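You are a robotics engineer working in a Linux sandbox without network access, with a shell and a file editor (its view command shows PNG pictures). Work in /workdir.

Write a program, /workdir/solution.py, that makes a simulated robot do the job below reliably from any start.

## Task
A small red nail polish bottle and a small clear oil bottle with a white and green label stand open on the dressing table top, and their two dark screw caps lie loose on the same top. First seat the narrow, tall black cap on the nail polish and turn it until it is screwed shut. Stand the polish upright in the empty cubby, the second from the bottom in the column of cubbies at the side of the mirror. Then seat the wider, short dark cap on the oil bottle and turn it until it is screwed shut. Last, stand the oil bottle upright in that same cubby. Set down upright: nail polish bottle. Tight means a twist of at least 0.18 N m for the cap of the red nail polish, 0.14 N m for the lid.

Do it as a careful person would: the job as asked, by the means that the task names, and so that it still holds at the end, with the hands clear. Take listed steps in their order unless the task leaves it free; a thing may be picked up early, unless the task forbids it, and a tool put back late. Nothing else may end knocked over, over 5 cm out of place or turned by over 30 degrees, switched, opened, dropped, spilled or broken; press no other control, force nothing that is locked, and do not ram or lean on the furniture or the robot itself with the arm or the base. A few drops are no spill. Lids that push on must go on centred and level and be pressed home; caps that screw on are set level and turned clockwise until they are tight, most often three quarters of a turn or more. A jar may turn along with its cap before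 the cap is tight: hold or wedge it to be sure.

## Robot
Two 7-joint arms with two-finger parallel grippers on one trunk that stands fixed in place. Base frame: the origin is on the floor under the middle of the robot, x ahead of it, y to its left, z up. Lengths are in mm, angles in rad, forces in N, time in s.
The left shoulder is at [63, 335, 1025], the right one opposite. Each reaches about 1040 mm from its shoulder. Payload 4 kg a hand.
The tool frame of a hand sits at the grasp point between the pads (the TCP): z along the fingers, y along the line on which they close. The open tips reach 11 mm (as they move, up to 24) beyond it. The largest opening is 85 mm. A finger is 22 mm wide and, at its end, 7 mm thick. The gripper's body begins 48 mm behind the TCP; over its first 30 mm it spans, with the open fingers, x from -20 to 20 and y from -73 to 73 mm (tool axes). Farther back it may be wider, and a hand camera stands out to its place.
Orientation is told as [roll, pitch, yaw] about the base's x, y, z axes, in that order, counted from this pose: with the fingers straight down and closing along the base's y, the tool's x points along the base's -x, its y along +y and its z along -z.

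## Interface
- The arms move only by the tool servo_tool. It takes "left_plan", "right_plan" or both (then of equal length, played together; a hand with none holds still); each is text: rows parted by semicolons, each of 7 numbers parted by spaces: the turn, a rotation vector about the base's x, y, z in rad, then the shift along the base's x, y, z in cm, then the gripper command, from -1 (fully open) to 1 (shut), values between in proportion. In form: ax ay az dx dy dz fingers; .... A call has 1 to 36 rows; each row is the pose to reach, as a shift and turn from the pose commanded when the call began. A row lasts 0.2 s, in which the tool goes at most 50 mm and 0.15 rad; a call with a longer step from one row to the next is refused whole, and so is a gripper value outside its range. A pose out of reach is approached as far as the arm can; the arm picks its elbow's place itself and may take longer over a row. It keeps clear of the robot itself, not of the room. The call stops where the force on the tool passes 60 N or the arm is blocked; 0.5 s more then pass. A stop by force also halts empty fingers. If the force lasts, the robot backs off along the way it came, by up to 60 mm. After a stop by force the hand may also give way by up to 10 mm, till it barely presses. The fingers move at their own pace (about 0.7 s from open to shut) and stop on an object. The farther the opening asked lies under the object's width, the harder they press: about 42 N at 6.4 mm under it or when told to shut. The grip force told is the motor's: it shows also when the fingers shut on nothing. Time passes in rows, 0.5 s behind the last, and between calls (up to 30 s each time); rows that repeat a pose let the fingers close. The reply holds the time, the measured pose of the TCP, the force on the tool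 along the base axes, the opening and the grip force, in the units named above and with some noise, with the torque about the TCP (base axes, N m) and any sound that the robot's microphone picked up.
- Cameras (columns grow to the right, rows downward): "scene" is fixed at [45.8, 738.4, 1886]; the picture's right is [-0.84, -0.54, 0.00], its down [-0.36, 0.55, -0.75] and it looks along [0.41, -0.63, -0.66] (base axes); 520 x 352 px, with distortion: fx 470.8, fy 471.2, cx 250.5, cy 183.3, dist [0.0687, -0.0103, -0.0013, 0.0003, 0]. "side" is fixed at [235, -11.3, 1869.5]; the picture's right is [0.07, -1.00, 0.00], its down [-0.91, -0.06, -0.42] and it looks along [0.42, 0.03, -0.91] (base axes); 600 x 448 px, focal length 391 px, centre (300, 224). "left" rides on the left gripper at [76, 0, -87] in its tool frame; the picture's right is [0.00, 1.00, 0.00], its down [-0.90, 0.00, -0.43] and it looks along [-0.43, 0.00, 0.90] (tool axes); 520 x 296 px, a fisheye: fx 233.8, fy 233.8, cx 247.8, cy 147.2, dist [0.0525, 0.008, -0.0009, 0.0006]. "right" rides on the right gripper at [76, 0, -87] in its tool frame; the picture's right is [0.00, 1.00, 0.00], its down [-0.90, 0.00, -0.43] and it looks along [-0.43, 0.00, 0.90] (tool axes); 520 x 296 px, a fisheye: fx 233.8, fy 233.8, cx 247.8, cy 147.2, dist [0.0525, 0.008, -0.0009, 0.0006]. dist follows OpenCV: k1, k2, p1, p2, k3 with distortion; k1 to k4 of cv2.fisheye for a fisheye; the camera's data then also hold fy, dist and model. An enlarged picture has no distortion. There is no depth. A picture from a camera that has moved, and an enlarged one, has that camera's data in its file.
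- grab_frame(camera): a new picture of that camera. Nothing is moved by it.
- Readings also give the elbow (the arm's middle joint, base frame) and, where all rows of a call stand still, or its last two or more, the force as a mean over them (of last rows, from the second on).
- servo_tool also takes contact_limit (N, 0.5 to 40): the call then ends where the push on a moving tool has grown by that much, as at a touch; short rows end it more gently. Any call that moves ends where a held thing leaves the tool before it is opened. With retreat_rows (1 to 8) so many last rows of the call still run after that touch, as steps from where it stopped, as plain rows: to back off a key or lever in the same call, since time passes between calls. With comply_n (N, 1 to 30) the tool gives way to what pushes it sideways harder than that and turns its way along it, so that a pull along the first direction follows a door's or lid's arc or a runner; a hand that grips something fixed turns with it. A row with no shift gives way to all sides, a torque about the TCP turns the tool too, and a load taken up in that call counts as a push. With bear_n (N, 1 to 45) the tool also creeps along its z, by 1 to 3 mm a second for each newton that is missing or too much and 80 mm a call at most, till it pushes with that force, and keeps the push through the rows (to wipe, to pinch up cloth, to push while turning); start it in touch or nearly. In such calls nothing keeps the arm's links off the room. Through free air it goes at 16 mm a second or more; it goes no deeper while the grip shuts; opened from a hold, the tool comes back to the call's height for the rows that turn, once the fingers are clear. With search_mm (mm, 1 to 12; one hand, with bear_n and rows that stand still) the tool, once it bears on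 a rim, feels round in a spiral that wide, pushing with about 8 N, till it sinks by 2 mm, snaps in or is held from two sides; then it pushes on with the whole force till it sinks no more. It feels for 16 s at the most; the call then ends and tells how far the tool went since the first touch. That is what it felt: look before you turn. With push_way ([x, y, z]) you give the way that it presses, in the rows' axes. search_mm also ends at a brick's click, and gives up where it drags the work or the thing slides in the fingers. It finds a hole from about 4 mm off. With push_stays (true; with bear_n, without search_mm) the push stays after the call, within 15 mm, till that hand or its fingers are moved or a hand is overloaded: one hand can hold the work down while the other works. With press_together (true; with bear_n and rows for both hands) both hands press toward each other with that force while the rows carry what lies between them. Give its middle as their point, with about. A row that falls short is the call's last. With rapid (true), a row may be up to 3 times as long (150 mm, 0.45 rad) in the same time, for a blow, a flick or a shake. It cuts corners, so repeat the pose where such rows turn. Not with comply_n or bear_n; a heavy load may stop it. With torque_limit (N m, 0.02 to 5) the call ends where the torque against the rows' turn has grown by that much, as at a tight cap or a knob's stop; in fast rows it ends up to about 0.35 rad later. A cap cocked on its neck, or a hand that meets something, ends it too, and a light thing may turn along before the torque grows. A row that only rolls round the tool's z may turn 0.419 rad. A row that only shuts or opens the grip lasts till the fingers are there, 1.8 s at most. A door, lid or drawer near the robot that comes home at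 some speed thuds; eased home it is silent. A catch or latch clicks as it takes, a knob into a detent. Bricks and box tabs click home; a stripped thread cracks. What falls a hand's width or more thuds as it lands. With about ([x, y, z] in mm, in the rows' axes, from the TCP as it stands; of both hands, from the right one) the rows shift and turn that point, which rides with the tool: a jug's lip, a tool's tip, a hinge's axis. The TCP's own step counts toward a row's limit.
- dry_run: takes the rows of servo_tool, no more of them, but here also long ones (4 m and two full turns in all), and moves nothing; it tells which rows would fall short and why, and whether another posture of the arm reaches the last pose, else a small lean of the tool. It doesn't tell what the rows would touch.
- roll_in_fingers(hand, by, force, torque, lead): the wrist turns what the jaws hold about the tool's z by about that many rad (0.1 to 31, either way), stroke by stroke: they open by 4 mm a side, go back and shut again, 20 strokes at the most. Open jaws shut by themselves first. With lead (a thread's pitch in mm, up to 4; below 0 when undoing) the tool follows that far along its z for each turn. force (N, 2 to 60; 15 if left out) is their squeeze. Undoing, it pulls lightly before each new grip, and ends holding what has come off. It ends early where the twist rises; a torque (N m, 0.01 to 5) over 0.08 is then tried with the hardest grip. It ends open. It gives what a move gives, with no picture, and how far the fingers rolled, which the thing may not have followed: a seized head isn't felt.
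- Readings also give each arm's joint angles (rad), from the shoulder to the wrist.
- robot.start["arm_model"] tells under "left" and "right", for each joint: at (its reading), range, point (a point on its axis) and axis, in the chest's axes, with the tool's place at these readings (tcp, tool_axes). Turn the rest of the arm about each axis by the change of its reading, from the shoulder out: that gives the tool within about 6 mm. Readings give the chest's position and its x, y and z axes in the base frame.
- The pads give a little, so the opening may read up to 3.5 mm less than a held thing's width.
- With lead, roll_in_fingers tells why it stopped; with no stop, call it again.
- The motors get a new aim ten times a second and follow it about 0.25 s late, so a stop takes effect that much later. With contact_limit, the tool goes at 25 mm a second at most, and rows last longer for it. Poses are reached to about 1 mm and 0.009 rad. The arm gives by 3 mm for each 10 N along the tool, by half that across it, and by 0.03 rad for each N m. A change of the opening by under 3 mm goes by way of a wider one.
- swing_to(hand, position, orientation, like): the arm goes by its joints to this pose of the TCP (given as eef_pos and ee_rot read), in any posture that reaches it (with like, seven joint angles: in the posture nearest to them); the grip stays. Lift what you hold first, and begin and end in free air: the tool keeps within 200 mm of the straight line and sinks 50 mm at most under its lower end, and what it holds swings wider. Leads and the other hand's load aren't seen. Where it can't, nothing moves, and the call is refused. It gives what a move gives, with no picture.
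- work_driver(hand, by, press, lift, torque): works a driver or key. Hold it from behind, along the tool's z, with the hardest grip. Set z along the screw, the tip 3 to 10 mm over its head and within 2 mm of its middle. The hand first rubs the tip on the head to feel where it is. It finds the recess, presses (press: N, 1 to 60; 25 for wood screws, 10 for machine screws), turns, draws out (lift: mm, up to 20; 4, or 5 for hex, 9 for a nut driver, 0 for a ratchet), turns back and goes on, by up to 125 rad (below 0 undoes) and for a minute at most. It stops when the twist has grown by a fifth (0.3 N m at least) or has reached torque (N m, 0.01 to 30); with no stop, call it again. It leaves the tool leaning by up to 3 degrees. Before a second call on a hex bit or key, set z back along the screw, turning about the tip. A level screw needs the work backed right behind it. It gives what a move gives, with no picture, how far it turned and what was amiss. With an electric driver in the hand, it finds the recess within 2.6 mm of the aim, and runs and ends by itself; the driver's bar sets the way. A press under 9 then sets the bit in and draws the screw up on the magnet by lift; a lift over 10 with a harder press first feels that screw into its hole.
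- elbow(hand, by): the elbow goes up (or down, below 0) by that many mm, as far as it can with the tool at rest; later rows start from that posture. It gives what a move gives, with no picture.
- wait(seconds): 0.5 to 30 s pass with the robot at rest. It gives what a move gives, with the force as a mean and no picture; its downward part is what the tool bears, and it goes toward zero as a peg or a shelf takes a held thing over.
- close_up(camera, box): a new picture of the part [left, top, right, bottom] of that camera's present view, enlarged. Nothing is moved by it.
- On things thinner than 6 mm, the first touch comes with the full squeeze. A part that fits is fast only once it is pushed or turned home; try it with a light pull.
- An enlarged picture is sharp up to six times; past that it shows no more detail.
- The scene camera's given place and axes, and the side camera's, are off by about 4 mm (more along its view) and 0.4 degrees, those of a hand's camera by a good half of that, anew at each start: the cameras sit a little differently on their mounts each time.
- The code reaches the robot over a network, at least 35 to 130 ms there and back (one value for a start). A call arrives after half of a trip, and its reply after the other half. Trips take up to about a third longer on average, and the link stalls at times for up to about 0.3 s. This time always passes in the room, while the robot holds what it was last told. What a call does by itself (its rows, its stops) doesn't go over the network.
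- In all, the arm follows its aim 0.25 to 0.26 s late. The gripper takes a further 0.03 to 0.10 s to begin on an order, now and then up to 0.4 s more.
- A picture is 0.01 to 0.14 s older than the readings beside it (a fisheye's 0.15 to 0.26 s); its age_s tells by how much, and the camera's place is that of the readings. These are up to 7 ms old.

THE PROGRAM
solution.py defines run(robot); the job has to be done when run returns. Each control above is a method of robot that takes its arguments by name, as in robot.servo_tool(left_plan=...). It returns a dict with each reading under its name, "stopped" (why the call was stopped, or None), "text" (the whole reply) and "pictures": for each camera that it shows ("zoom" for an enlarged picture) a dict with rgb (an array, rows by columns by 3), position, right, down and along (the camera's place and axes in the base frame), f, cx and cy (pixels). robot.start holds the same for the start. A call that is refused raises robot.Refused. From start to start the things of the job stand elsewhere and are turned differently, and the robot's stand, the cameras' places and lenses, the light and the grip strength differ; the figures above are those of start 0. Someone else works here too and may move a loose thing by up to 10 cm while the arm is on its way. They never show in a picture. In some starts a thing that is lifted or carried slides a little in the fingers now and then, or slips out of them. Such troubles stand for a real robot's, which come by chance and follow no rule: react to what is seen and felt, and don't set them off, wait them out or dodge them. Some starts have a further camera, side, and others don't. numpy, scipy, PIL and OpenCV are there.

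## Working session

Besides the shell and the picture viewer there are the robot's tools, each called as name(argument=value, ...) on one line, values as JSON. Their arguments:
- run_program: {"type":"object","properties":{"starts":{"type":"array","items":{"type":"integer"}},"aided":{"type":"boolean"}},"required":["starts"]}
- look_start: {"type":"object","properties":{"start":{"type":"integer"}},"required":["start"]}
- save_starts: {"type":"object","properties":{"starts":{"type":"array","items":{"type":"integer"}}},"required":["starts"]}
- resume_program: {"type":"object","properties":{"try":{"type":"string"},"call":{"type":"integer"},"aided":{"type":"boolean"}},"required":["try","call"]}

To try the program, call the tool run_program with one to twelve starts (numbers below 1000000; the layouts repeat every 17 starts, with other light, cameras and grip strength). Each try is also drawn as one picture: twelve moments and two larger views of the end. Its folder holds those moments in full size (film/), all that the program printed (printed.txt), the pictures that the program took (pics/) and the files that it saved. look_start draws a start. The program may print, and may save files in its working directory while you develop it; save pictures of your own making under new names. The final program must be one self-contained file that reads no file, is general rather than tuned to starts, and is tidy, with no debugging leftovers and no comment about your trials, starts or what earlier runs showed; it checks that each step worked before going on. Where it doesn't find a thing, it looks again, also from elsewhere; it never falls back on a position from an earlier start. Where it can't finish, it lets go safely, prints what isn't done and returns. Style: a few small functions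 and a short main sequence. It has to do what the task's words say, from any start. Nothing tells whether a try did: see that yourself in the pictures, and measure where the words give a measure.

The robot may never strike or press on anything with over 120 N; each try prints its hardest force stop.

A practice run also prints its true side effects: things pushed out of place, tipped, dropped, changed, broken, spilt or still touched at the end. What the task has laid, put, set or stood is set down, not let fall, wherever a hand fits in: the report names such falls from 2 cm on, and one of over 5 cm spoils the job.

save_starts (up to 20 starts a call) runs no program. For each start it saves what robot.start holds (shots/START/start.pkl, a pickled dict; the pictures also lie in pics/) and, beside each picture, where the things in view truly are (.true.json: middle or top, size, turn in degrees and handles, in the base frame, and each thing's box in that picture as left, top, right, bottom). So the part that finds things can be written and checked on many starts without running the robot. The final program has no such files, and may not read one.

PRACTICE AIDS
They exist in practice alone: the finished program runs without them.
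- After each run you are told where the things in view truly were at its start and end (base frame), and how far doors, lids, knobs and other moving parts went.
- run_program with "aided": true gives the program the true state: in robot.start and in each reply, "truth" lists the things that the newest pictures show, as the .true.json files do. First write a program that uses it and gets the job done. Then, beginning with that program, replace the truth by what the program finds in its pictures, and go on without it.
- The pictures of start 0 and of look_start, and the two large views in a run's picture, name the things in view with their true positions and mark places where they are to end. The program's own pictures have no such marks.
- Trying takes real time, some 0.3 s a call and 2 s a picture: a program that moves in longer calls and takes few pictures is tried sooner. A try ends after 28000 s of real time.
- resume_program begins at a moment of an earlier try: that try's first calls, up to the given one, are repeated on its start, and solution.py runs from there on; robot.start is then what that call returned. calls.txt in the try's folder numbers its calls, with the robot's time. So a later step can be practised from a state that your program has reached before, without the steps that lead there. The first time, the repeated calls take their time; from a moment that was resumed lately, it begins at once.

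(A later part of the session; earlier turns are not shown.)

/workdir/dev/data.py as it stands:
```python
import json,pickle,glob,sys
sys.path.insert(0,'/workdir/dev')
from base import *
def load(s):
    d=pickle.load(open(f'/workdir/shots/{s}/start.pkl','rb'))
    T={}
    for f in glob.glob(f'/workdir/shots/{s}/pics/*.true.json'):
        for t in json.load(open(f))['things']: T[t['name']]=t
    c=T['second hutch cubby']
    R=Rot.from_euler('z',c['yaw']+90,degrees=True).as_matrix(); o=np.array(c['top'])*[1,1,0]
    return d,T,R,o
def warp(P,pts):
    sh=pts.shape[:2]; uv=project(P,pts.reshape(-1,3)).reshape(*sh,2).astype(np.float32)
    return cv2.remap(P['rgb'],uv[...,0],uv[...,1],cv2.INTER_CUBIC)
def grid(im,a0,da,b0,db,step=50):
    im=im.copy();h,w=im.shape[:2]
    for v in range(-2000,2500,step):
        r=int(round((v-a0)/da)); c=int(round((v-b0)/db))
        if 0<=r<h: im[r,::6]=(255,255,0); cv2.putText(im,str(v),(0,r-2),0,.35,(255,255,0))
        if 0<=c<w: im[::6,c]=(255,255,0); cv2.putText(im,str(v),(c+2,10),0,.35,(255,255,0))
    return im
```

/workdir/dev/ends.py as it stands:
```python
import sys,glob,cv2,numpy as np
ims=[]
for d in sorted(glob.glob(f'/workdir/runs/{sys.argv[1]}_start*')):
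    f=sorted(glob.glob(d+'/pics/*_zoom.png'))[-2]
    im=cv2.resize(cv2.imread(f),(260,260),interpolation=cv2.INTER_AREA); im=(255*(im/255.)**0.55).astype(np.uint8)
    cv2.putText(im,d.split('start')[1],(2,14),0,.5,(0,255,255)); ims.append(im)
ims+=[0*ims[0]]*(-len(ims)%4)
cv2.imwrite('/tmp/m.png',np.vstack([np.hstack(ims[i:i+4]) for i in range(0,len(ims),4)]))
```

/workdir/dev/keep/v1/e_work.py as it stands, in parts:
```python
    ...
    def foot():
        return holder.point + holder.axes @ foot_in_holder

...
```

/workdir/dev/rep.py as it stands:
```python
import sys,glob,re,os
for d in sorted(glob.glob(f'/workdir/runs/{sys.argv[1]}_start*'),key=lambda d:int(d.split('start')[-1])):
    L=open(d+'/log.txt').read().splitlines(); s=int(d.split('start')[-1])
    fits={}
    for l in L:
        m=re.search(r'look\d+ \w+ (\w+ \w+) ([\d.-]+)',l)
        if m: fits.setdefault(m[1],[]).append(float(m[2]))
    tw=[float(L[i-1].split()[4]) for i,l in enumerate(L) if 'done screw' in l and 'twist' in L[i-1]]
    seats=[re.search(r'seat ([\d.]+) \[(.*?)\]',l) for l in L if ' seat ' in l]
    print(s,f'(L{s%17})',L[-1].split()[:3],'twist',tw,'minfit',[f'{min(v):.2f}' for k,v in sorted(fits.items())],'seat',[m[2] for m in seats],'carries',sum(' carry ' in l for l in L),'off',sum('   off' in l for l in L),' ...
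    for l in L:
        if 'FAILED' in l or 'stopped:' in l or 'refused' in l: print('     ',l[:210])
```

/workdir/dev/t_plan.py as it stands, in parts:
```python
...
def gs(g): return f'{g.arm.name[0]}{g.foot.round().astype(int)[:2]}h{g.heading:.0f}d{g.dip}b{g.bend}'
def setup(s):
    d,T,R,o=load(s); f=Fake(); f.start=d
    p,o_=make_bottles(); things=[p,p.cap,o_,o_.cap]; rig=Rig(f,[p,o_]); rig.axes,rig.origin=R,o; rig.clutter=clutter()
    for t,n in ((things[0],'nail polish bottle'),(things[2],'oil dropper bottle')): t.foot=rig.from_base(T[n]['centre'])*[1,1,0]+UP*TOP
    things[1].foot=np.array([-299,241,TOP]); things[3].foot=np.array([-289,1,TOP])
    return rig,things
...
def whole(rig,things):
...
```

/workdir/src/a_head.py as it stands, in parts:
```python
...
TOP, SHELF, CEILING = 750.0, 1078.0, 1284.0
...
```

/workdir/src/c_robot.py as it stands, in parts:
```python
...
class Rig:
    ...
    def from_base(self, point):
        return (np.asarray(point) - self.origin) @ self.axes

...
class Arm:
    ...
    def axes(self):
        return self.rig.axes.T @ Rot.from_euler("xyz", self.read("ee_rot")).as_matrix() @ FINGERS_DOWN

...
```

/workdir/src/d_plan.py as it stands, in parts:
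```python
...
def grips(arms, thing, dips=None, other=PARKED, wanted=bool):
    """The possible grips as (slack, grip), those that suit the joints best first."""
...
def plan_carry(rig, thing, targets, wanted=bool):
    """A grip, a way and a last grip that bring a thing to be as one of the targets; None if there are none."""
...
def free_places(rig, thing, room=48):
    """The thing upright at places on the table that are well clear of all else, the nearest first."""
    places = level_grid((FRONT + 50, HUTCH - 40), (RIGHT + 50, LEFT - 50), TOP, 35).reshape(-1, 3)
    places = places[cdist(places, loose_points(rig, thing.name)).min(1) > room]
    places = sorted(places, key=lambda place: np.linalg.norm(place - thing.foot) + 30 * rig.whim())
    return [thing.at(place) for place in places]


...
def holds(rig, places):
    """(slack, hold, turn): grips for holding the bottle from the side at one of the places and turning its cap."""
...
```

run_program(starts=[1013,1014,1015,1016,1017,1018,1019,1020,1021,1022,1023,1024])

```text
start 1013: the program ran to its end; ended at 532 s after 283 calls; force stops 0; side effects: none; picture: runs/027_start1013/film.png
truly, at the start (base frame, mm): nail polish bottle middle [902.0, 204.0, 769.0], turned 34.0 degrees; second hutch cubby top [805.0, -141.0, 1078.0], turned -135.0 degrees; oil dropper bottle middle [521.0, 62.0, 790.0], turned -179.0 degrees; hair spray can middle [778.0, -198.0, 1377.0], turned -135.0 degrees
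truly, at the end (base frame, mm): nail polish bottle middle [825.0, -99.0, 1097.0], turned -27.0 degrees; second hutch cubby top [805.0, -141.0, 1078.0], turned -135.0 degrees; oil dropper bottle middle [779.0, -142.0, 1118.0], turned 134.0 degrees
truly, parts that move: upper dressing table drawer slides from 0 (shut) to 265 (open) mm: 0 at the start, 0 to 0 on the way, 0 at the end; white roller drum turns from 0 (shut) to 360 (open) degrees: -1.6 at the start, -1.6 to -1.6 on the way, -1.6 at the end; wide dressing table drawer slides from 0 (shut) to 265 (open) mm: 0 at the start, 0 to 0 on the way, 0 at the end; bare refill drum turns from 0 (shut) to 360 (open) degrees: 0 at the start, 0 to 0 on the way, 0 at the end; scent pump slides from 0 (shut) to 2 (open) mm: -0 at the start, -0 to -0 on the way, -0 at the end; hair pin case lid turns from 0 (shut) to 115 (open) degrees: -0 at the start, -0 to -0 on the way, -0 at the end; lower dressing table drawer slides from 0 (shut) to 265 (open) mm: 0 at the start, 0 to 0 on the way, 0 at the end; water spray pump slides from 0 (shut) to 5 (open) mm: -0 at the start, -0 to -0 on the way, -0 at the end

start 1014: the program ran to its end; ended at 510 s after 273 calls; force stops 0; side effects: none; picture: runs/027_start1014/film.png
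truly, at the start (base frame, mm): nail polish bottle middle [549.0, 163.0, 769.0], turned 152.0 degrees; second hutch cubby top [869.0, -131.0, 1078.0], turned -90.0 degrees; oil dropper bottle middle [551.0, -45.0, 790.0], turned 122.0 degrees
truly, at the end (base frame, mm): nail polish bottle middle [850.0, -92.0, 1097.0], turned -175.0 degrees; second hutch cubby top [869.0, -131.0, 1078.0], turned -90.0 degrees; oil dropper bottle middle [841.0, -164.0, 1118.0], turned 138.0 degrees
truly, parts that move: water spray pump slides from 0 (shut) to 5 (open) mm: -0 at the start, -0 to -0 on the way, -0 at the end; white roller drum turns from 0 (shut) to 360 (open) degrees: -1.6 at the start, -1.6 to -1.6 on the way, -1.6 at the end; scent pump slides from 0 (shut) to 2 (open) mm: -0 at the start, -0 to -0 on the way, -0 at the end; bare refill drum turns from 0 (shut) to 360 (open) degrees: 0 at the start, 0 to 0 on the way, 0 at the end; hair pin case lid turns from 0 (shut) to 115 (open) degrees: -0 at the start, -0 to -0 on the way, -0 at the end; upper dressing table drawer slides from 0 (shut) to 265 (open) mm: 0 at the start, 0 to 0 on the way, 0 at the end; wide dressing table drawer slides from 0 (shut) to 265 (open) mm: 0 at the start, 0 to 0 on the way, 0 at the end; lower dressing table drawer slides from 0 (shut) to 265 (open) mm: 0 at the start, 0 to 0 on the way, 0 at the end
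Trying again: the nail polish is not where it was expected.

start 1015: the program ran to its end; ended at 605 s after 326 calls; force stops 0; side effects: none; picture: runs/027_start1015/film.png
truly, at the start (base frame, mm): nail polish bottle middle [473.0, -1.0, 769.0], turned -89.0 degrees; second hutch cubby top [663.0, -141.0, 1078.0], turned -135.0 degrees; oil dropper bottle middle [740.0, 134.0, 790.0], turned -70.0 degrees; hair spray can middle [636.0, -198.0, 1377.0], turned -135.0 degrees; lid middle [636.0, -198.0, 1444.0], turned -135.0 degrees; hand cream tube middle [638.0, -143.0, 977.0], turned -115.0 degrees; lotion cap middle [683.0, -64.0, 1024.0], turned -95.0 degrees; tube cap middle [638.0, -143.0, 913.0], turned -115.0 degrees; body lotion bottle middle [683.0, -64.0, 965.0], turned -95.0 degrees
truly, at the end (base frame, mm): nail polish bottle middle [677.0, -97.0, 1097.0], turned -157.0 degrees; second hutch cubby top [663.0, -141.0, 1078.0], turned -135.0 degrees; oil dropper bottle middle [641.0, -142.0, 1118.0], turned -101.0 degrees
truly, parts that move: water spray pump slides from 0 (shut) to 5 (open) mm: -0 at the start, -0 to -0 on the way, -0 at the end; upper dressing table drawer slides from 0 (shut) to 265 (open) mm: 0 at the start, 0 to 0 on the way, 0 at the end; white roller drum turns from 0 (shut) to 360 (open) degrees: -1.6 at the start, -1.6 to -1.6 on the way, -1.6 at the end; hair pin case lid turns from 0 (shut) to 115 (open) degrees: -0 at the start, -0 to -0 on the way, -0 at the end; wide dressing table drawer slides from 0 (shut) to 265 (open) mm: 0 at the start, 0 to 0 on the way, 0 at the end; lower dressing table drawer slides from 0 (shut) to 265 (open) mm: 0 at the start, 0 to 0 on the way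, 0 at the end; scent pump slides from 0 (shut) to 2 (open) mm: -0 at the start, -0 to -0 on the way, -0 at the end

start 1016: the program ran to its end; ended at 460 s after 238 calls; force stops 0; side effects: none; picture: runs/027_start1016/film.png
truly, at the start (base frame, mm): nail polish bottle middle [670.0, 25.0, 769.0], turned 114.0 degrees; second hutch cubby top [734.0, -212.0, 1078.0], turned -135.0 degrees; oil dropper bottle middle [471.0, -41.0, 790.0], turned 20.0 degrees; hair spray can middle [707.0, -269.0, 1377.0], turned -135.0 degrees; lid middle [707.0, -269.0, 1444.0], turned -135.0 degrees
truly, at the end (base frame, mm): nail polish bottle middle [755.0, -168.0, 1097.0], turned 59.0 degrees; second hutch cubby top [734.0, -212.0, 1078.0], turned -135.0 degrees; oil dropper bottle middle [714.0, -211.0, 1118.0], turned 20.0 degrees
truly, parts that move: upper dressing table drawer slides from 0 (shut) to 265 (open) mm: 0 at the start, 0 to 0 on the way, 0 at the end; hair pin case lid turns from 0 (shut) to 115 (open) degrees: -0 at the start, -0 to -0 on the way, -0 at the end; white roller drum turns from 0 (shut) to 360 (open) degrees: -1.6 at the start, -1.6 to -1.6 on the way, -1.6 at the end; lower dressing table drawer slides from 0 (shut) to 265 (open) mm: 0 at the start, 0 to 0 on the way, 0 at the end; wide dressing table drawer slides from 0 (shut) to 265 (open) mm: 0 at the start, 0 to 0 on the way, 0 at the end; water spray pump slides from 0 (shut) to 5 (open) mm: -0 at the start, -0 to -0 on the way, -0 at the end

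start 1017: the program ran to its end; ended at 427 s after 258 calls; force stops 0; side effects: none; picture: runs/027_start1017/film.png
truly, at the start (base frame, mm): nail polish bottle middle [725.0, 248.0, 769.0], turned 151.0 degrees; second hutch cubby top [734.0, -212.0, 1078.0], turned -135.0 degrees; oil dropper bottle middle [608.0, 103.0, 790.0], turned 37.0 degrees; hair spray can middle [707.0, -269.0, 1377.0], turned -135.0 degrees; lid middle [707.0, -269.0, 1444.0], turned -135.0 degrees
truly, at the end (base frame, mm): nail polish bottle middle [753.0, -167.0, 1097.0], turned 114.0 degrees; second hutch cubby top [734.0, -212.0, 1078.0], turned -135.0 degrees; oil dropper bottle middle [713.0, -208.0, 1118.0], turned -10.0 degrees
truly, parts that move: water spray pump slides from 0 (shut) to 5 (open) mm: -0 at the start, -0 to -0 on the way, -0 at the end; white roller drum turns from 0 (shut) to 360 (open) degrees: -1.6 at the start, -1.6 to -1.6 on the way, -1.6 at the end; wide dressing table drawer slides from 0 (shut) to 265 (open) mm: 0 at the start, 0 to 0 on the way, 0 at the end; upper dressing table drawer slides from 0 (shut) to 265 (open) mm: 0 at the start, 0 to 0 on the way, 0 at the end; hair pin case lid turns from 0 (shut) to 115 (open) degrees: -0 at the start, -0 to -0 on the way, -0 at the end; bare refill drum turns from 0 (shut) to 360 (open) degrees: 0 at the start, 0 to 0 on the way, 0 at the end; lower dressing table drawer slides from 0 (shut) to 265 (open) mm: 0 at the start, 0 to 0 on the way, 0 at the end

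start 1018: the program ran to its end; ended at 527 s after 277 calls; force stops 0; side effects: none; picture: runs/027_start1018/film.png
truly, at the start (base frame, mm): nail polish bottle middle [704.0, 96.0, 769.0], turned 92.0 degrees; second hutch cubby top [805.0, -212.0, 1078.0], turned -135.0 degrees; oil dropper bottle middle [825.0, 134.0, 790.0], turned -20.0 degrees
truly, at the end (base frame, mm): nail polish bottle middle [820.0, -174.0, 1097.0], turned 46.0 degrees; second hutch cubby top [805.0, -212.0, 1078.0], turned -135.0 degrees; oil dropper bottle middle [777.0, -217.0, 1118.0], turned -65.0 degrees
truly, parts that move: white roller drum turns from 0 (shut) to 360 (open) degrees: -1.6 at the start, -1.6 to -1.6 on the way, -1.6 at the end; wide dressing table drawer slides from 0 (shut) to 265 (open) mm: 0 at the start, 0 to 0 on the way, 0 at the end; upper dressing table drawer slides from 0 (shut) to 265 (open) mm: 0 at the start, 0 to 0 on the way, 0 at the end; hair pin case lid turns from 0 (shut) to 115 (open) degrees: -0 at the start, -0 to -0 on the way, -0 at the end; lower dressing table drawer slides from 0 (shut) to 265 (open) mm: 0 at the start, 0 to 0 on the way, 0 at the end; water spray pump slides from 0 (shut) to 5 (open) mm: -0 at the start, -0 to -0 on the way, -0 at the end

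start 1019: the program ran to its end; ended at 553 s after 283 calls; force stops 0; side effects: none; picture: runs/027_start1019/film.png
truly, at the start (base frame, mm): nail polish bottle middle [491.0, 18.0, 769.0], turned -48.0 degrees; second hutch cubby top [734.0, -212.0, 1078.0], turned -135.0 degrees; oil dropper bottle middle [559.0, 32.0, 790.0], turned -154.0 degrees; hair spray can middle [707.0, -269.0, 1377.0], turned -135.0 degrees; lid middle [707.0, -269.0, 1444.0], turned -135.0 degrees
truly, at the end (base frame, mm): nail polish bottle middle [753.0, -167.0, 1097.0], turned -30.0 degrees; second hutch cubby top [734.0, -212.0, 1078.0], turned -135.0 degrees; oil dropper bottle middle [706.0, -204.0, 1118.0], turned 176.0 degrees
truly, parts that move: water spray pump slides from 0 (shut) to 5 (open) mm: -0 at the start, -0 to -0 on the way, -0 at the end; upper dressing table drawer slides from 0 (shut) to 265 (open) mm: 0 at the start, 0 to 0 on the way, 0 at the end; lower dressing table drawer slides from 0 (shut) to 265 (open) mm: 0 at the start, 0 to 0 on the way, 0 at the end; white roller drum turns from 0 (shut) to 360 (open) degrees: -1.6 at the start, -1.6 to -1.6 on the way, -1.6 at the end; hair pin case lid turns from 0 (shut) to 115 (open) degrees: -0 at the start, -0 to -0 on the way, -0 at the end; wide dressing table drawer slides from 0 (shut) to 265 (open) mm: 0 at the start, 0 to 0 on the way, 0 at the end
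Trying again: the right hand does not hold the nail polish.

start 1020: the program ran to its end; ended at 445 s after 255 calls; force stops 0; side effects: none; picture: runs/027_start1020/film.png
truly, at the start (base frame, mm): nail polish bottle middle [531.0, 66.0, 769.0], turned -34.0 degrees; second hutch cubby top [819.0, -81.0, 1078.0], turned -90.0 degrees; oil dropper bottle middle [475.0, 166.0, 790.0], turned -129.0 degrees
truly, at the end (base frame, mm): nail polish bottle middle [796.0, -125.0, 1097.0], turned -78.0 degrees; second hutch cubby top [819.0, -81.0, 1078.0], turned -90.0 degrees; oil dropper bottle middle [795.0, -69.0, 1118.0], turned -159.0 degrees
truly, parts that move: water spray pump slides from 0 (shut) to 5 (open) mm: -0 at the start, -0 to -0 on the way, -0 at the end; upper dressing table drawer slides from 0 (shut) to 265 (open) mm: 0 at the start, 0 to 0 on the way, 0 at the end; white roller drum turns from 0 (shut) to 360 (open) degrees: -1.6 at the start, -1.6 to -1.6 on the way, -1.6 at the end; lower dressing table drawer slides from 0 (shut) to 265 (open) mm: 0 at the start, 0 to 0 on the way, 0 at the end; wide dressing table drawer slides from 0 (shut) to 265 (open) mm: 0 at the start, 0 to 0 on the way, 0 at the end; hair pin case lid turns from 0 (shut) to 115 (open) degrees: -0 at the start, -0 to -0 on the way, -0 at the end

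start 1021: the program ran to its end; ended at 743 s after 375 calls; force stops 0; side effects: none; picture: runs/027_start1021/film.png
truly, at the start (base frame, mm): nail polish bottle middle [877.0, 109.0, 769.0], turned 105.0 degrees; second hutch cubby top [805.0, -212.0, 1078.0], turned -135.0 degrees; oil dropper bottle middle [818.0, -83.0, 790.0], turned -3.0 degrees
truly, at the end (base frame, mm): nail polish bottle middle [824.0, -167.0, 1097.0], turned 60.0 degrees; second hutch cubby top [805.0, -212.0, 1078.0], turned -135.0 degrees; oil dropper bottle middle [782.0, -211.0, 1118.0], turned -48.0 degrees
truly, parts that move: upper dressing table drawer slides from 0 (shut) to 265 (open) mm: 0 at the start, 0 to 0 on the way, 0 at the end; white roller drum turns from 0 (shut) to 360 (open) degrees: -1.6 at the start, -1.6 to -1.6 on the way, -1.6 at the end; hair pin case lid turns from 0 (shut) to 115 (open) degrees: -0 at the start, -0 to -0 on the way, -0 at the end; wide dressing table drawer slides from 0 (shut) to 265 (open) mm: 0 at the start, 0 to 0 on the way, 0 at the end; lower dressing table drawer slides from 0 (shut) to 265 (open) mm: 0 at the start, 0 to 0 on the way, 0 at the end; water spray pump slides from 0 (shut) to 5 (open) mm: -0 at the start, -0 to -0 on the way, -0 at the end
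Trying again: the nail polish is not where it was expected.

start 1022: the program ran to its end; ended at 682 s after 369 calls; force stops 0; side effects: none; picture: runs/027_start1022/film.png
truly, at the start (base frame, mm): nail polish bottle middle [641.0, -122.0, 769.0], turned 147.0 degrees; second hutch cubby top [734.0, -212.0, 1078.0], turned -135.0 degrees; oil dropper bottle middle [745.0, 6.0, 790.0], turned 164.0 degrees; hair spray can middle [707.0, -269.0, 1377.0], turned -135.0 degrees; lid middle [707.0, -269.0, 1444.0], turned -135.0 degrees
truly, at the end (base frame, mm): nail polish bottle middle [755.0, -170.0, 1097.0], turned 93.0 degrees; second hutch cubby top [734.0, -212.0, 1078.0], turned -135.0 degrees; oil dropper bottle middle [713.0, -212.0, 1118.0], turned 119.0 degrees
truly, parts that move: upper dressing table drawer slides from 0 (shut) to 265 (open) mm: 0 at the start, 0 to 0 on the way, 0 at the end; water spray pump slides from 0 (shut) to 5 (open) mm: -0 at the start, -0 to -0 on the way, -0 at the end; lower dressing table drawer slides from 0 (shut) to 265 (open) mm: 0 at the start, 0 to 0 on the way, 0 at the end; white roller drum turns from 0 (shut) to 360 (open) degrees: -1.6 at the start, -1.6 to -1.6 on the way, -1.6 at the end; hair pin case lid turns from 0 (shut) to 115 (open) degrees: -0 at the start, -0 to -0 on the way, -0 at the end; wide dressing table drawer slides from 0 (shut) to 265 (open) mm: 0 at the start, 0 to 0 on the way, 0 at the end
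Trying again: the nail polish is not where it was expected.

start 1023: the program ran to its end; ended at 551 s after 280 calls; force stops 0; side effects: none; picture: runs/027_start1023/film.png
truly, at the start (base frame, mm): nail polish bottle middle [804.0, 90.0, 769.0], turned 14.0 degrees; second hutch cubby top [805.0, -212.0, 1078.0], turned -135.0 degrees; oil dropper bottle middle [675.0, 45.0, 790.0], turned 121.0 degrees
truly, at the end (base frame, mm): nail polish bottle middle [821.0, -171.0, 1097.0], turned -45.0 degrees; second hutch cubby top [805.0, -212.0, 1078.0], turned -135.0 degrees; oil dropper bottle middle [778.0, -214.0, 1118.0], turned 81.0 degrees
truly, parts that move: white roller drum turns from 0 (shut) to 360 (open) degrees: -1.6 at the start, -1.6 to -1.6 on the way, -1.6 at the end; upper dressing table drawer slides from 0 (shut) to 265 (open) mm: 0 at the start, 0 to 0 on the way, 0 at the end; hair pin case lid turns from 0 (shut) to 115 (open) degrees: -0 at the start, -0 to -0 on the way, -0 at the end; wide dressing table drawer slides from 0 (shut) to 265 (open) mm: 0 at the start, 0 to 0 on the way, 0 at the end; lower dressing table drawer slides from 0 (shut) to 265 (open) mm: 0 at the start, 0 to 0 on the way, 0 at the end; water spray pump slides from 0 (shut) to 5 (open) mm: -0 at the start, -0 to -0 on the way, -0 at the end

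start 1024: the program ran to its end; ended at 535 s after 284 calls; force stops 0; side effects: none; picture: runs/027_start1024/film.png
truly, at the start (base frame, mm): nail polish bottle middle [816.0, 57.0, 769.0], turned -131.0 degrees; second hutch cubby top [734.0, -212.0, 1078.0], turned -135.0 degrees; oil dropper bottle middle [574.0, -141.0, 790.0], turned -148.0 degrees; hair spray can middle [707.0, -269.0, 1377.0], turned -135.0 degrees; lid middle [707.0, -269.0, 1444.0], turned -135.0 degrees
truly, at the end (base frame, mm): nail polish bottle middle [749.0, -173.0, 1097.0], turned -169.0 degrees; second hutch cubby top [734.0, -212.0, 1078.0], turned -135.0 degrees; oil dropper bottle middle [703.0, -213.0, 1118.0], turned -165.0 degrees
truly, parts that move: water spray pump slides from 0 (shut) to 5 (open) mm: -0 at the start, -0 to -0 on the way, -0 at the end; hair pin case lid turns from 0 (shut) to 115 (open) degrees: -0 at the start, -0 to -0 on the way, -0 at the end; white roller drum turns from 0 (shut) to 360 (open) degrees: -1.6 at the start, -1.6 to -1.6 on the way, -1.6 at the end; upper dressing table drawer slides from 0 (shut) to 265 (open) mm: 0 at the start, 0 to 0 on the way, 0 at the end; wide dressing table drawer slides from 0 (shut) to 265 (open) mm: 0 at the start, 0 to 0 on the way, 0 at the end; lower dressing table drawer slides from 0 (shut) to 265 (open) mm: 0 at the start, 0 to 0 on the way, 0 at the end
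```

```bash
cd /workdir; python3 dev/rep.py 027 | cut -c1-260; python3 dev/ends.py 027
```

```text
1013 (L10) ['#281', '532s', 'r738'] twist [0.262, 0.23] minfit ['0.62', '0.55', '0.69', '0.65'] seat ['-0.22, -0.21, -4.84', '-0.11, 0.99, -10.87'] carries 3 off 10 strokes 6
      #233 433s r656    refused: swing_to was refused: it found no way there; nothing moved left [1.37, 1.12, 0.01, 1.67, -1.94, -1.5, 0.34] [0.67, 0.78, -0.07, 0.94, 0.05, 1.42, 0.31] [1.3, 0.32, 0.01, 2.3, -2.55, -
      #240 449s r668    refused: swing_to was refused: it found no way there; nothing moved left [-0.09, -0.3, 0.03, 2.37, -0.13, 1.21, -0.17] [0.67, 0.78, -0.07, 0.94, 0.05, 1.42, 0.31] [-0.29, -0.47, 0.0, 2.37, 0.2
1014 (L11) ['#273', '510s', 'r689'] twist [0.27, 0.205] minfit ['0.01', '0.50', '0.69', '0.64'] seat ['-0.16, -0.73, -5.49', '0.75, -0.49, -10.9'] carries 2 off 4 strokes 6
      #33 68s r118 FAILED the nail polish is not where it was expected ['screw_shut', 'grasp', 'look']
1015 (L12) ['#325', '605s', 'r782'] twist [0.262, 0.233] minfit ['0.64', '0.42', '0.71', '0.68'] seat ['0.94, 0.39, -5.42', '0.4, 1.09, -11.13'] carries 5 off 19 strokes 6
      #25 60s r77    refused: swing_to was refused: it found no way there; nothing moved right [-0.19, -0.3, 0.02, 1.95, 0.01, 1.44, 0.01] [0.75, 0.48, -0.03, 1.82, -0.07, -0.39, -0.2] [0.87, 0.7, -0.0, 1.83, 0.06, -
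1016 (L13) ['#238', '460s', 'r681'] twist [0.273, 0.198] minfit ['0.65', '0.56', '0.69', '0.64'] seat ['-1.33, -1.15, -4.97', '-0.23, 0.23, -11.1'] carries 3 off 3 strokes 6
1017 (L14) ['#258', '427s', 'r558'] twist [0.255, 0.222] minfit ['0.63', '0.54', '0.72', '0.68'] seat ['0.18, 0.36, -5.0', '0.88, -0.65, -10.9'] carries 2 off 1 strokes 6
1018 (L15) ['#277', '527s', 'r702'] twist [0.268, 0.198] minfit ['0.64', '0.53', '0.71', '0.72'] seat ['0.49, 0.71, -4.5', '0.06, 0.42, -10.98'] carries 4 off 4 strokes 6
1019 (L16) ['#283', '553s', 'r775'] twist [0.26, 0.237] minfit ['0.64', '0.54', '0.63', '0.59'] seat ['0.27, 0.22, -4.9', '0.68, -0.1, -10.8'] carries 3 off 6 strokes 6
      #105 185s r300 FAILED the right hand does not hold the nail polish ['shelve', 'carry', 'follow', 'check_grip']
1020 (L0) ['#254', '445s', 'r639'] twist [0.24, 0.198] minfit ['0.65', '0.49', '0.68', '0.66'] seat ['-0.14, 0.48, -4.8', '-0.26, 0.23, -10.79'] carries 2 off 7 strokes 6
      #148 252s r379    refused: swing_to was refused: it found no way there; nothing moved right [-0.19, -0.29, 0.03, 1.94, 0.0, 1.45, 0.01] [1.02, 0.53, 0.11, 1.48, -1.3, -1.11, 1.01] [0.83, 0.55, 0.08, 1.77, -0.56
1021 (L1) ['#374', '743s', 'r1021'] twist [0.263, 0.252] minfit ['0.01', '0.41', '0.66', '0.62'] seat ['-0.82, -0.29, -6.06', '1.13, -0.55, -9.19'] carries 6 off 15 strokes 6
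      #82 190s r306 FAILED the nail polish is not where it was expected ['screw_shut', 'grasp', 'look']
      #336 665s r927    refused: swing_to was refused: it found no way there; nothing moved left [0.41, -0.06, 0.07, 2.24, -0.35, 0.92, 0.31] [0.44, 0.83, 0.09, 0.85, -0.06, 1.47, 0.4] [0.04, -0.33, 0.0, 2.43, 0.08, 
1022 (L2) ['#369', '682s', 'r934'] twist [0.278, 0.242] minfit ['0.04', '0.57', '0.60', '0.66'] seat ['0.86, -0.52, -5.5', '-0.0, 0.32, -9.96'] carries 5 off 13 strokes 6
      #32 84s r129 FAILED the nail polish is not where it was expected ['screw_shut', 'arrange', 'carry', 'grasp', 'look']
1023 (L3) ['#280', '551s', 'r735'] twist [0.273, 0.198] minfit ['0.69', '0.58', '0.55', '0.60'] seat ['-0.68, -0.91, -5.16', '-0.1, 0.48, -10.97'] carries 4 off 5 strokes 6
1024 (L4) ['#284', '535s', 'r701'] twist [0.272, 0.198] minfit ['0.64', '0.41', '0.71', '0.68'] seat ['-0.97, -0.07, -5.2', '-0.36, -0.23, -10.77'] carries 3 off 3 strokes 6
```

View /tmp/m.png

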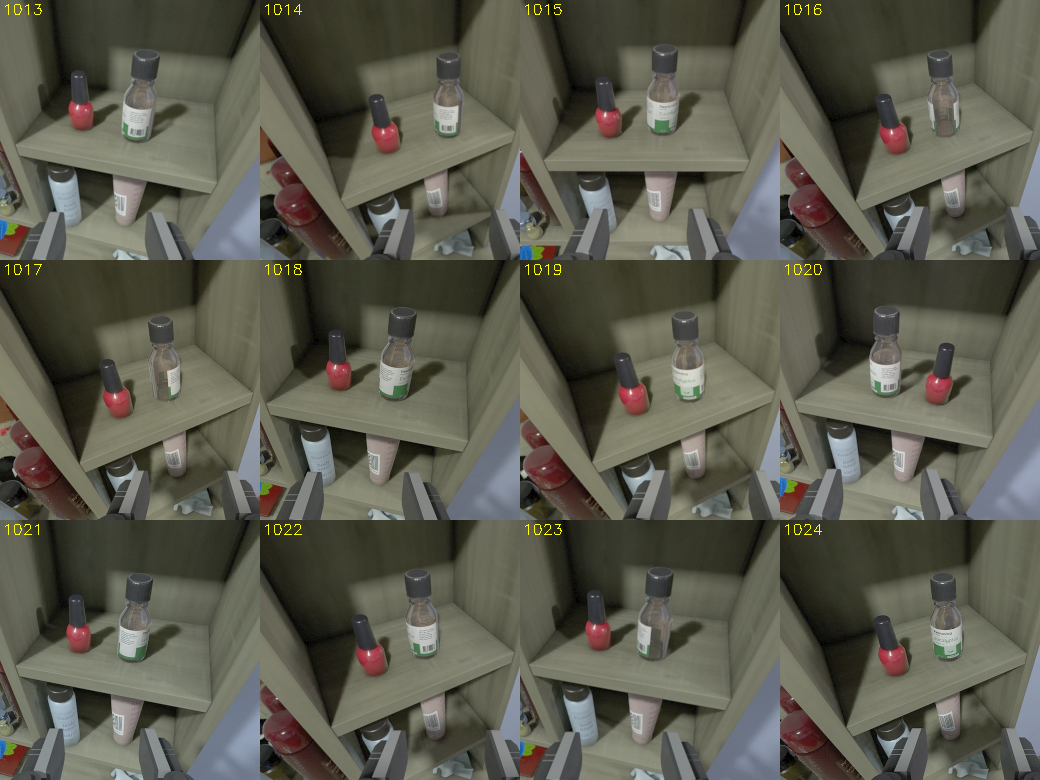

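```bash
cd /workdir && cat > /tmp/a.py <<'EOF'
import sys; sys.path.insert(0,'/workdir/dev')
from t_plan import *
for s in range(17):
    rig,T=setup(s); p,o=T[0].foot,T[2].foot
    print(s,'yaw %.0f'%np.degrees(np.arctan2(rig.axes[1,0],rig.axes[0,0])),'robot',rig.from_base(np.zeros(3))[:2].round(),'polish',p[:2].round(),'oil',o[:2].round(),'apart %.0f'%np.linalg.norm(p-o),'to caps',[int(min(np.linalg.norm(x-T[k].foot) for k in (1,3))) for x in (p,o)], 'base',[(rig.axes@x+rig.origin)[:2].round().tolist() for x in (p,o)])
EOF
OMP_NUM_THREADS=1 python3 /tmp/a.py
```

```text
0 yaw 0 robot [-819.   81.] polish [-288.  147.] oil [-344.  247.] apart 115 to caps [94, 45] base [[531.0, 66.0], [475.0, 166.0]]
1 yaw -45 robot [-719. -419.] polish [-176.  278.] oil [-82. 100.] apart 201 to caps [128, 229] base [[877.0, 109.0], [818.0, -83.0]]
2 yaw -45 robot [-669. -369.] polish [-129.   -2.] oil [-146.  162.] apart 165 to caps [159, 171] base [[641.0, -122.0], [745.0, 6.0]]
3 yaw -45 robot [-719. -419.] polish [-214.  213.] oil [-274.   90.] apart 137 to caps [89, 90] base [[804.0, 90.0], [675.0, 45.0]]
4 yaw -45 robot [-669. -369.] polish [-132.  248.] oil [-163.  -63.] apart 313 to caps [166, 140] base [[816.0, 57.0], [574.0, -141.0]]
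5 yaw 0 robot [-769.  181.] polish [-290.  201.] oil [-286.  -58.] apart 259 to caps [41, 59] base [[479.0, 20.0], [483.0, -239.0]]
6 yaw -45 robot [-619. -419.] polish [-270.   74.] oil [-339.   60.] apart 70 to caps [74, 77] base [[595.0, 102.0], [537.0, 141.0]]
7 yaw -45 robot [-669. -369.] polish [-93.  99.] oil [-324.  140.] apart 234 to caps [218, 104] base [[738.0, -76.0], [604.0, 116.0]]
8 yaw -45 robot [-819.   81.] polish [-244.  138.] oil [-255.  247.] apart 110 to caps [116, 44] base [[447.0, -366.0], [517.0, -281.0]]
9 yaw 0 robot [-769.  131.] polish [-282.  146.] oil [-214.  126.] apart 71 to caps [96, 143] base [[487.0, 15.0], [555.0, -5.0]]
10 yaw -45 robot [-669. -470.] polish [-175.  313.] oil [-344.  -57.] apart 407 to caps [142, 80] base [[902.0, 204.0], [521.0, 62.0]]
11 yaw 0 robot [-869.  131.] polish [-320.  294.] oil [-318.   86.] apart 208 to caps [57, 89] base [[549.0, 163.0], [551.0, -45.0]]
12 yaw -45 robot [-569. -369.] polish [-233.  -35.] oil [-140.  249.] apart 299 to caps [66, 159] base [[473.0, -1.0], [740.0, 134.0]]
13 yaw -45 robot [-669. -369.] polish [-213.  122.] oil [-307.  -65.] apart 210 to caps [143, 68] base [[670.0, 25.0], [471.0, -41.0]]
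14 yaw -45 robot [-669. -369.] polish [-332.  319.] oil [-312.  134.] apart 186 to caps [84, 108] base [[725.0, 248.0], [608.0, 103.0]]
15 yaw -45 robot [-719. -419.] polish [-288.  146.] oil [-231.  259.] apart 127 to caps [95, 70] base [[704.0, 95.0], [825.0, 134.0]]
16 yaw -45 robot [-669. -369.] polish [-334.   -9.] oil [-296.   49.] apart 69 to caps [46, 48] base [[491.0, 18.0], [559.0, 32.0]]
```

```bash
cd /workdir && cat > dev/t_gen.py <<'EOF'
import sys; sys.path.insert(0,'/workdir/dev')
from t_plan import *
def case(i):
    R=np.random.default_rng(i); s=R.integers(17); rig,things=setup(s)
    while True:
        for t in things[::2]: t.foot=np.array([R.uniform(-345,-80),R.uniform(-65,320),TOP])
        F=np.array([t.foot for t in things]); d=cdist(F,F)+np.eye(4)*999
        if d.min()>40 and d[0,2]>68 and cdist(F,rig.clutter).min()>30 and max(np.hypot(*(rig.axes@f+rig.origin)[:2]) for f in F)<935: break
    return rig,things,f'{i} L{s} '+str([t.foot[:2].round().astype(int).tolist() for t in things[::2]])
if __name__=='__main__':
  for i in (range(int(sys.argv[1]),int(sys.argv[2])) if sys.argv[1]!='l' else map(int,sys.argv[2:])):
    rig,things,head=case(i); print('case',head,flush=True); whole(rig,things)
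EOF
export OMP_NUM_THREADS=1; python3 dev/t_gen.py 0 70 > /tmp/g0.txt &  python3 dev/t_gen.py 100 170 > /tmp/g1.txt; wait; cat /tmp/g0.txt /tmp/g1.txt | grep -c case;  cat /tmp/g0.txt /tmp/g1.txt | grep -B2 FAILED | cut -c1-200
```

```text
Still running in the background as job /tmp/bash_jobs.1000/c189c1bd6c25 (pid 9303).
```

```bash
cat /tmp/g0.txt /tmp/g1.txt | grep -c case;  cat /tmp/g0.txt /tmp/g1.txt | grep -B2 FAILED | cut -c1-200
```

```text
118
     oil  l[-114   59]h15d25b-1>l[-179   72]h-15d25b-1 lift30 s1.0 | HOLD l[-179   71]h90d22b1 s1.0 off0 s1.0 take h165 s1.0 lift110 | oil  r[-179   71]h30d25b-1>r[-27 -15]h0d25b-1 lift30 s1.0 t6
case 126 L5 [[-167, 317], [-132, 183]]
     FAILED no carry t64
```

```bash
cd /workdir; cat > /tmp/a.py <<'EOF'
import sys; sys.path.insert(0,'/workdir/dev')
from t_gen import *
from t_ck import why
rig,T,head=case(126); t=T[0]; print(head)
print([(round(r,2),gs(g)) for r,g in grips(rig.arms,t)])
for dips in ([10],[80],[90]): print(dips,[(round(r,2),gs(g)) for r,g in grips(rig.arms,t,dips)])
print([(round(r,2),gs(h),gs(u)) for r,h,u in holds(rig,[t])])
EOF
OMP_NUM_THREADS=1 python3 /tmp/a.py | cut -c1-1500; grep -A2 "case 126" /tmp/g1.txt | cut -c1-250; cat /tmp/g0.txt /tmp/g1.txt | grep -o -E " s0\.[0-9]" | sort | uniq -c
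```

```text
126 L5 [[-167, 317], [-132, 183]]
[(0.87, 'r[-167  317]h60d25b-1'), (0.01, 'r[-167  317]h15d25b-1'), (0.93, 'r[-167  317]h45d25b-1'), (0.81, 'r[-167  317]h45d40b-1'), (0.51, 'r[-167  317]h30d40b-1'), (np.float64(0.14), 'r[-167  317]h45d60b1'), (0.05, 'r[-167  317]h30d60b1'), (1.0, 'r[-167  317]h60d40b-1'), (1.0, 'r[-167  317]h75d60b1'), (1.0, 'r[-167  317]h60d60b1'), (0.56, 'r[-167  317]h75d40b-1'), (1.0, 'l[-167  317]h60d60b1'), (0.85, 'l[-167  317]h45d60b1'), (0.93, 'l[-167  317]h45d25b-1'), (1.0, 'l[-167  317]h75d60b1'), (0.01, 'l[-167  317]h15d25b-1'), (0.51, 'l[-167  317]h30d40b-1'), (0.81, 'l[-167  317]h45d40b-1'), (0.05, 'l[-167  317]h30d60b1'), (1.0, 'l[-167  317]h60d40b1'), (0.87, 'l[-167  317]h60d25b-1'), (1.0, 'l[-167  317]h60d40b-1'), (0.81, 'l[-167  317]h45d40b1'), (0.56, 'l[-167  317]h75d40b1'), (0.87, 'l[-167  317]h60d25b1'), (0.93, 'l[-167  317]h45d25b1'), (0.85, 'l[-167  317]h45d60b-1'), (0.05, 'l[-167  317]h30d60b-1'), (1.0, 'l[-167  317]h60d60b-1'), (0.56, 'r[-167  317]h75d40b1'), (1.0, 'l[-167  317]h75d60b-1'), (0.56, 'l[-167  317]h75d40b-1'), (0.51, 'l[-167  317]h30d40b1'), (1.0, 'r[-167  317]h75d60b-1'), (1.0, 'r[-167  317]h60d60b-1'), (0.01, 'r[-167  317]h15d25b1'), (1.0, 'r[-167  317]h60d40b1'), (0.05, 'r[-167  317]h30d60b-1'), (0.51, 'r[-167  317]h30d40b1')]
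[10] []
[80] [(0.85, 'l[-167  317]h-75d80b1'), (0.88, 'r[-167  317]h60d80b1'), (0.88, 'l[-167  317]h60d80b1'), (1.0, 'r[-167  317]h75d80b1'), (1.0, 'l[-167  317]h75d80b1'), (np.float64(0.2), 'l[-167  317]h75d80b-1'), (np.float64(0.31), 'l[-167  317]h60d80b-1'), (np.float64(0.21), 'l[-167  317]h-75d80b-1')]
[90] []
[]
case 126 L5 [[-167, 317], [-132, 183]]
     FAILED no carry t64
     oil  l[-132  183]h0d25b-1>l[-214  142]h0d25b-1 lift30 s1.0 | HOLD l[-214  141]h15d22b-1 s1.0 off0 s1.0 take h-60 s1.0 lift184 | oil  r[-214  141]h-15d25b-1>r[-17  45]h30d25b-1 lift30 s1.0 t9
      2  s0.1
      1  s0.2
      5  s0.3
      1  s0.4
      3  s0.5
      4  s0.6
      6  s0.7
      4  s0.8
      3  s0.9
```

```bash
cd /workdir; cat > /tmp/a.py <<'EOF'
import sys; sys.path.insert(0,'/workdir/dev')
from t_gen import *
rig,T,head=case(126); t=T[0]; print(head)
for p in free_places(rig,t):
    H=list(holds(rig,[p]))
    if H: print(p.foot[:2],[(round(r,2),gs(h)[0]+gs(h).split(']')[1]) for r,h,u in H][:5], bool(plan_carry(rig,t,[p])))
print(len(free_places(rig,t)))
EOF
OMP_NUM_THREADS=1 python3 /tmp/a.py | cut -c1-250
```

```text
126 L5 [[-167, 317], [-132, 183]]
[-214.  282.] [(0.31, 'rh15d22b-1'), (0.17, 'rh30d22b-1'), (0.17, 'lh30d22b-1'), (0.2, 'lh45d22b-1'), (0.31, 'lh15d22b-1')] True
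[-249.  317.] [(0.26, 'rh60d22b-1')] True
[-214.  247.] [(0.31, 'rh75d22b-1'), (0.31, 'rh60d22b-1'), (0.31, 'lh60d22b-1'), (0.31, 'lh60d22b1')] True
[-249.  352.] [(0.31, 'rh15d22b-1'), (0.31, 'rh90d22b-1'), (0.31, 'rh30d22b-1'), (0.31, 'rh45d22b-1'), (0.31, 'rh90d22b1')] True
[-214.  212.] [(0.22, 'rh-15d22b-1'), (0.31, 'rh90d22b-1'), (0.31, 'rh75d22b-1'), (0.31, 'lh-75d22b-1'), (0.31, 'rh60d22b-1')] True
[-284.  317.] [(np.float64(0.14), 'lh-60d22b-1'), (np.float64(0.14), 'lh-60d22b1')] True
[-284.  352.] [(0.31, 'rh30d22b-1'), (0.31, 'rh60d22b-1'), (np.float64(0.16), 'rh45d22b-1')] True
[-249.  212.] [(0.31, 'rh90d22b-1'), (0.31, 'rh75d22b-1'), (0.31, 'lh45d22b-1'), (0.31, 'lh45d22b1'), (0.31, 'lh60d22b1')] True
[-214.  177.] [(0.31, 'lh15d22b-1'), (0.31, 'rh-15d22b-1'), (np.float64(0.21), 'rh90d22b-1'), (0.31, 'rh75d22b-1'), (0.31, 'lh30d22b-1')] True
[-319.  317.] [(0.31, 'rh30d22b-1')] True
[-319.  352.] [(0.31, 'rh75d22b-1')] True
[-249.  177.] [(0.31, 'lh15d22b-1'), (0.31, 'lh30d22b-1'), (0.31, 'rh75d22b-1'), (0.31, 'lh45d22b-1'), (0.31, 'lh45d22b1')] True
[-214.  142.] [(0.31, 'lh-75d22b-1'), (0.31, 'lh15d22b-1'), (0.31, 'lh0d22b-1'), (0.14, 'lh-90d22b-1'), (0.31, 'rh-15d22b-1')] True
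[-284.  177.] [(0.31, 'rh75d22b-1'), (0.31, 'lh45d22b-1'), (0.31, 'lh45d22b1')] True
[-249.  142.] [(0.31, 'lh-90d22b-1'), (0.31, 'lh15d22b-1'), (0.31, 'lh0d22b-1'), (0.31, 'rh-30d22b-1'), (0.31, 'rh-15d22b-1')] True
[-319.  177.] [(0.31, 'rh75d22b-1')] True
[-284.  142.] [(0.11, 'rh75d22b-1'), (0.31, 'lh45d22b-1'), (0.31, 'lh45d22b1'), (0.31, 'rh-60d22b1'), (0.31, 'rh-60d22b-1')] True
[-214.  107.] [(0.31, 'lh0d22b-1'), (0.31, 'lh-75d22b-1'), (0.31, 'lh15d22b-1'), (0.31, 'lh-15d22b-1'), (0.31, 'rh-30d22b-1')] True
[-249.  107.] [(0.31, 'lh-90d22b-1'), (0.31, 'lh-15d22b-1'), (0.31, 'rh-30d22b-1'), (0.31, 'rh-45d22b-1'), (0.31, 'rh-15d22b-1')] True
[-249.  527.] [(0.22, 'rh45d22b-1'), (0.25, 'rh30d22b-1'), (0.25, 'rh30d22b1')] True
[-319.  142.] [(0.31, 'rh-45d22b-1'), (0.25, 'lh-75d22b-1'), (0.31, 'rh75d22b-1'), (0.31, 'rh-45d22b1')] True
[-284.  107.] [(0.31, 'rh-30d22b-1'), (0.31, 'rh-45d22b-1'), (0.31, 'rh-60d22b-1'), (0.31, 'rh-60d22b1'), (0.31, 'rh-45d22b1')] True
[-284.  527.] [(0.31, 'rh60d22b-1'), (0.11, 'rh45d22b-1'), (0.29, 'rh30d22b-1'), (0.29, 'rh30d22b1')] True
[-214.   72.] [(0.31, 'lh-75d22b-1'), (0.31, 'lh0d22b-1'), (0.31, 'lh-15d22b-1'), (0.31, 'lh-60d22b-1'), (0.31, 'lh-30d22b-1')] True
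[-249.   72.] [(0.31, 'lh-90d22b-1'), (0.31, 'lh-15d22b-1'), (0.31, 'lh-60d22b-1'), (0.31, 'lh-30d22b-1'), (0.31, 'rh-30d22b-1')] True
[-249.  562.] [(0.31, 'rh45d22b-1'), (0.31, 'rh30d22b-1'), (0.31, 'rh30d22b1'), (0.31, 'rh45d22b1')] True
[-319.  107.] [(0.31, 'lh-75d22b-1'), (0.31, 'rh-45d22b-1'), (0.31, 'rh-60d22b-1'), (0.31, 'rh75d22b-1'), (0.31, 'rh-60d22b1')] True
[-319.  527.] [(0.31, 'rh60d22b-1'), (0.31, 'rh75d22b-1'), (0.29, 'rh45d22b-1')] True
[-284.   72.] [(0.31, 'lh-75d22b-1'), (0.31, 'rh-45d22b-1'), (0.3, 'rh-30d22b-1'), (0.31, 'rh75d22b-1'), (0.31, 'rh-60d22b-1')] True
[-284.  562.] [(0.31, 'rh60d22b-1'), (0.31, 'rh45d22b-1'), (0.31, 'rh45d22b1')] True
[-214.   37.] [(0.31, 'lh-75d22b-1'), (0.31, 'lh-15d22b-1'), (0.31, 'lh0d22b-1'), (0.31, 'lh-60d22b-1'), (0.31, 'lh-30d22b-1')] True
[-319.   72.] [(0.31, 'lh-75d22b-1'), (0.31, 'rh-45d22b-1'), (0.31, 'rh-60d22b-1'), (0.31, 'rh-60d22b1'), (0.31, 'rh75d22b-1')] True
[-319.  562.] [(0.31, 'rh60d22b-1'), (0.31, 'rh75d22b-1'), (0.31, 'rh45d22b-1'), (0.31, 'rh45d22b1')] True
[-249.  597.] [(0.31, 'rh60d22b-1'), (0.31, 'rh45d22b-1'), (0.31, 'rh75d22b-1'), (0.31, 'rh30d22b-1'), (0.31, 'rh30d22b1')] True
[-284.  597.] [(0.31, 'rh60d22b-1'), (0.31, 'rh75d22b-1'), (0.31, 'rh45d22b-1'), (0.28, 'rh90d22b-1'), (0.16, 'rh105d22b-1')] True
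[-214.    2.] [(0.31, 'lh-75d22b-1'), (0.31, 'lh-15d22b-1'), (0.31, 'lh-30d22b-1'), (0.31, 'lh-90d22b-1'), (0.31, 'lh0d22b-1')] True
[-319.  597.] [(0.31, 'rh60d22b-1'), (0.31, 'rh75d22b-1'), (0.31, 'rh45d22b-1'), (0.28, 'rh90d22b-1'), (0.31, 'rh105d22b-1')] True
[-214.  -33.] [(0.31, 'lh-30d22b-1'), (0.31, 'lh-60d22b-1'), (0.31, 'lh-45d22b-1'), (0.15, 'lh-75d22b-1'), (0.31, 'lh-15d22b-1')] True
[-214.  -68.] [(0.31, 'lh-60d22b-1'), (0.31, 'lh-75d22b-1'), (0.31, 'lh-15d22b-1'), (0.31, 'lh-90d22b-1'), (0.31, 'lh0d22b-1')] True
[-249.  -68.] [(0.31, 'lh-30d22b-1'), (0.31, 'lh-60d22b-1'), (0.31, 'lh-45d22b-1'), (0.31, 'lh-75d22b-1'), (0.15, 'lh-15d22b-1')] True
[-284.  -68.] [(0.31, 'lh-75d22b-1'), (0.31, 'lh-60d22b-1'), (0.31, 'lh-90d22b-1'), (0.31, 'lh-105d22b-1'), (0.31, 'lh-105d22b1')] True
[-319.  -68.] [(0.31, 'lh-90d22b-1'), (0.24, 'lh-75d22b-1'), (0.31, 'lh-45d22b-1'), (0.31, 'lh-105d22b-1'), (0.31, 'lh-105d22b1')] True
62
```

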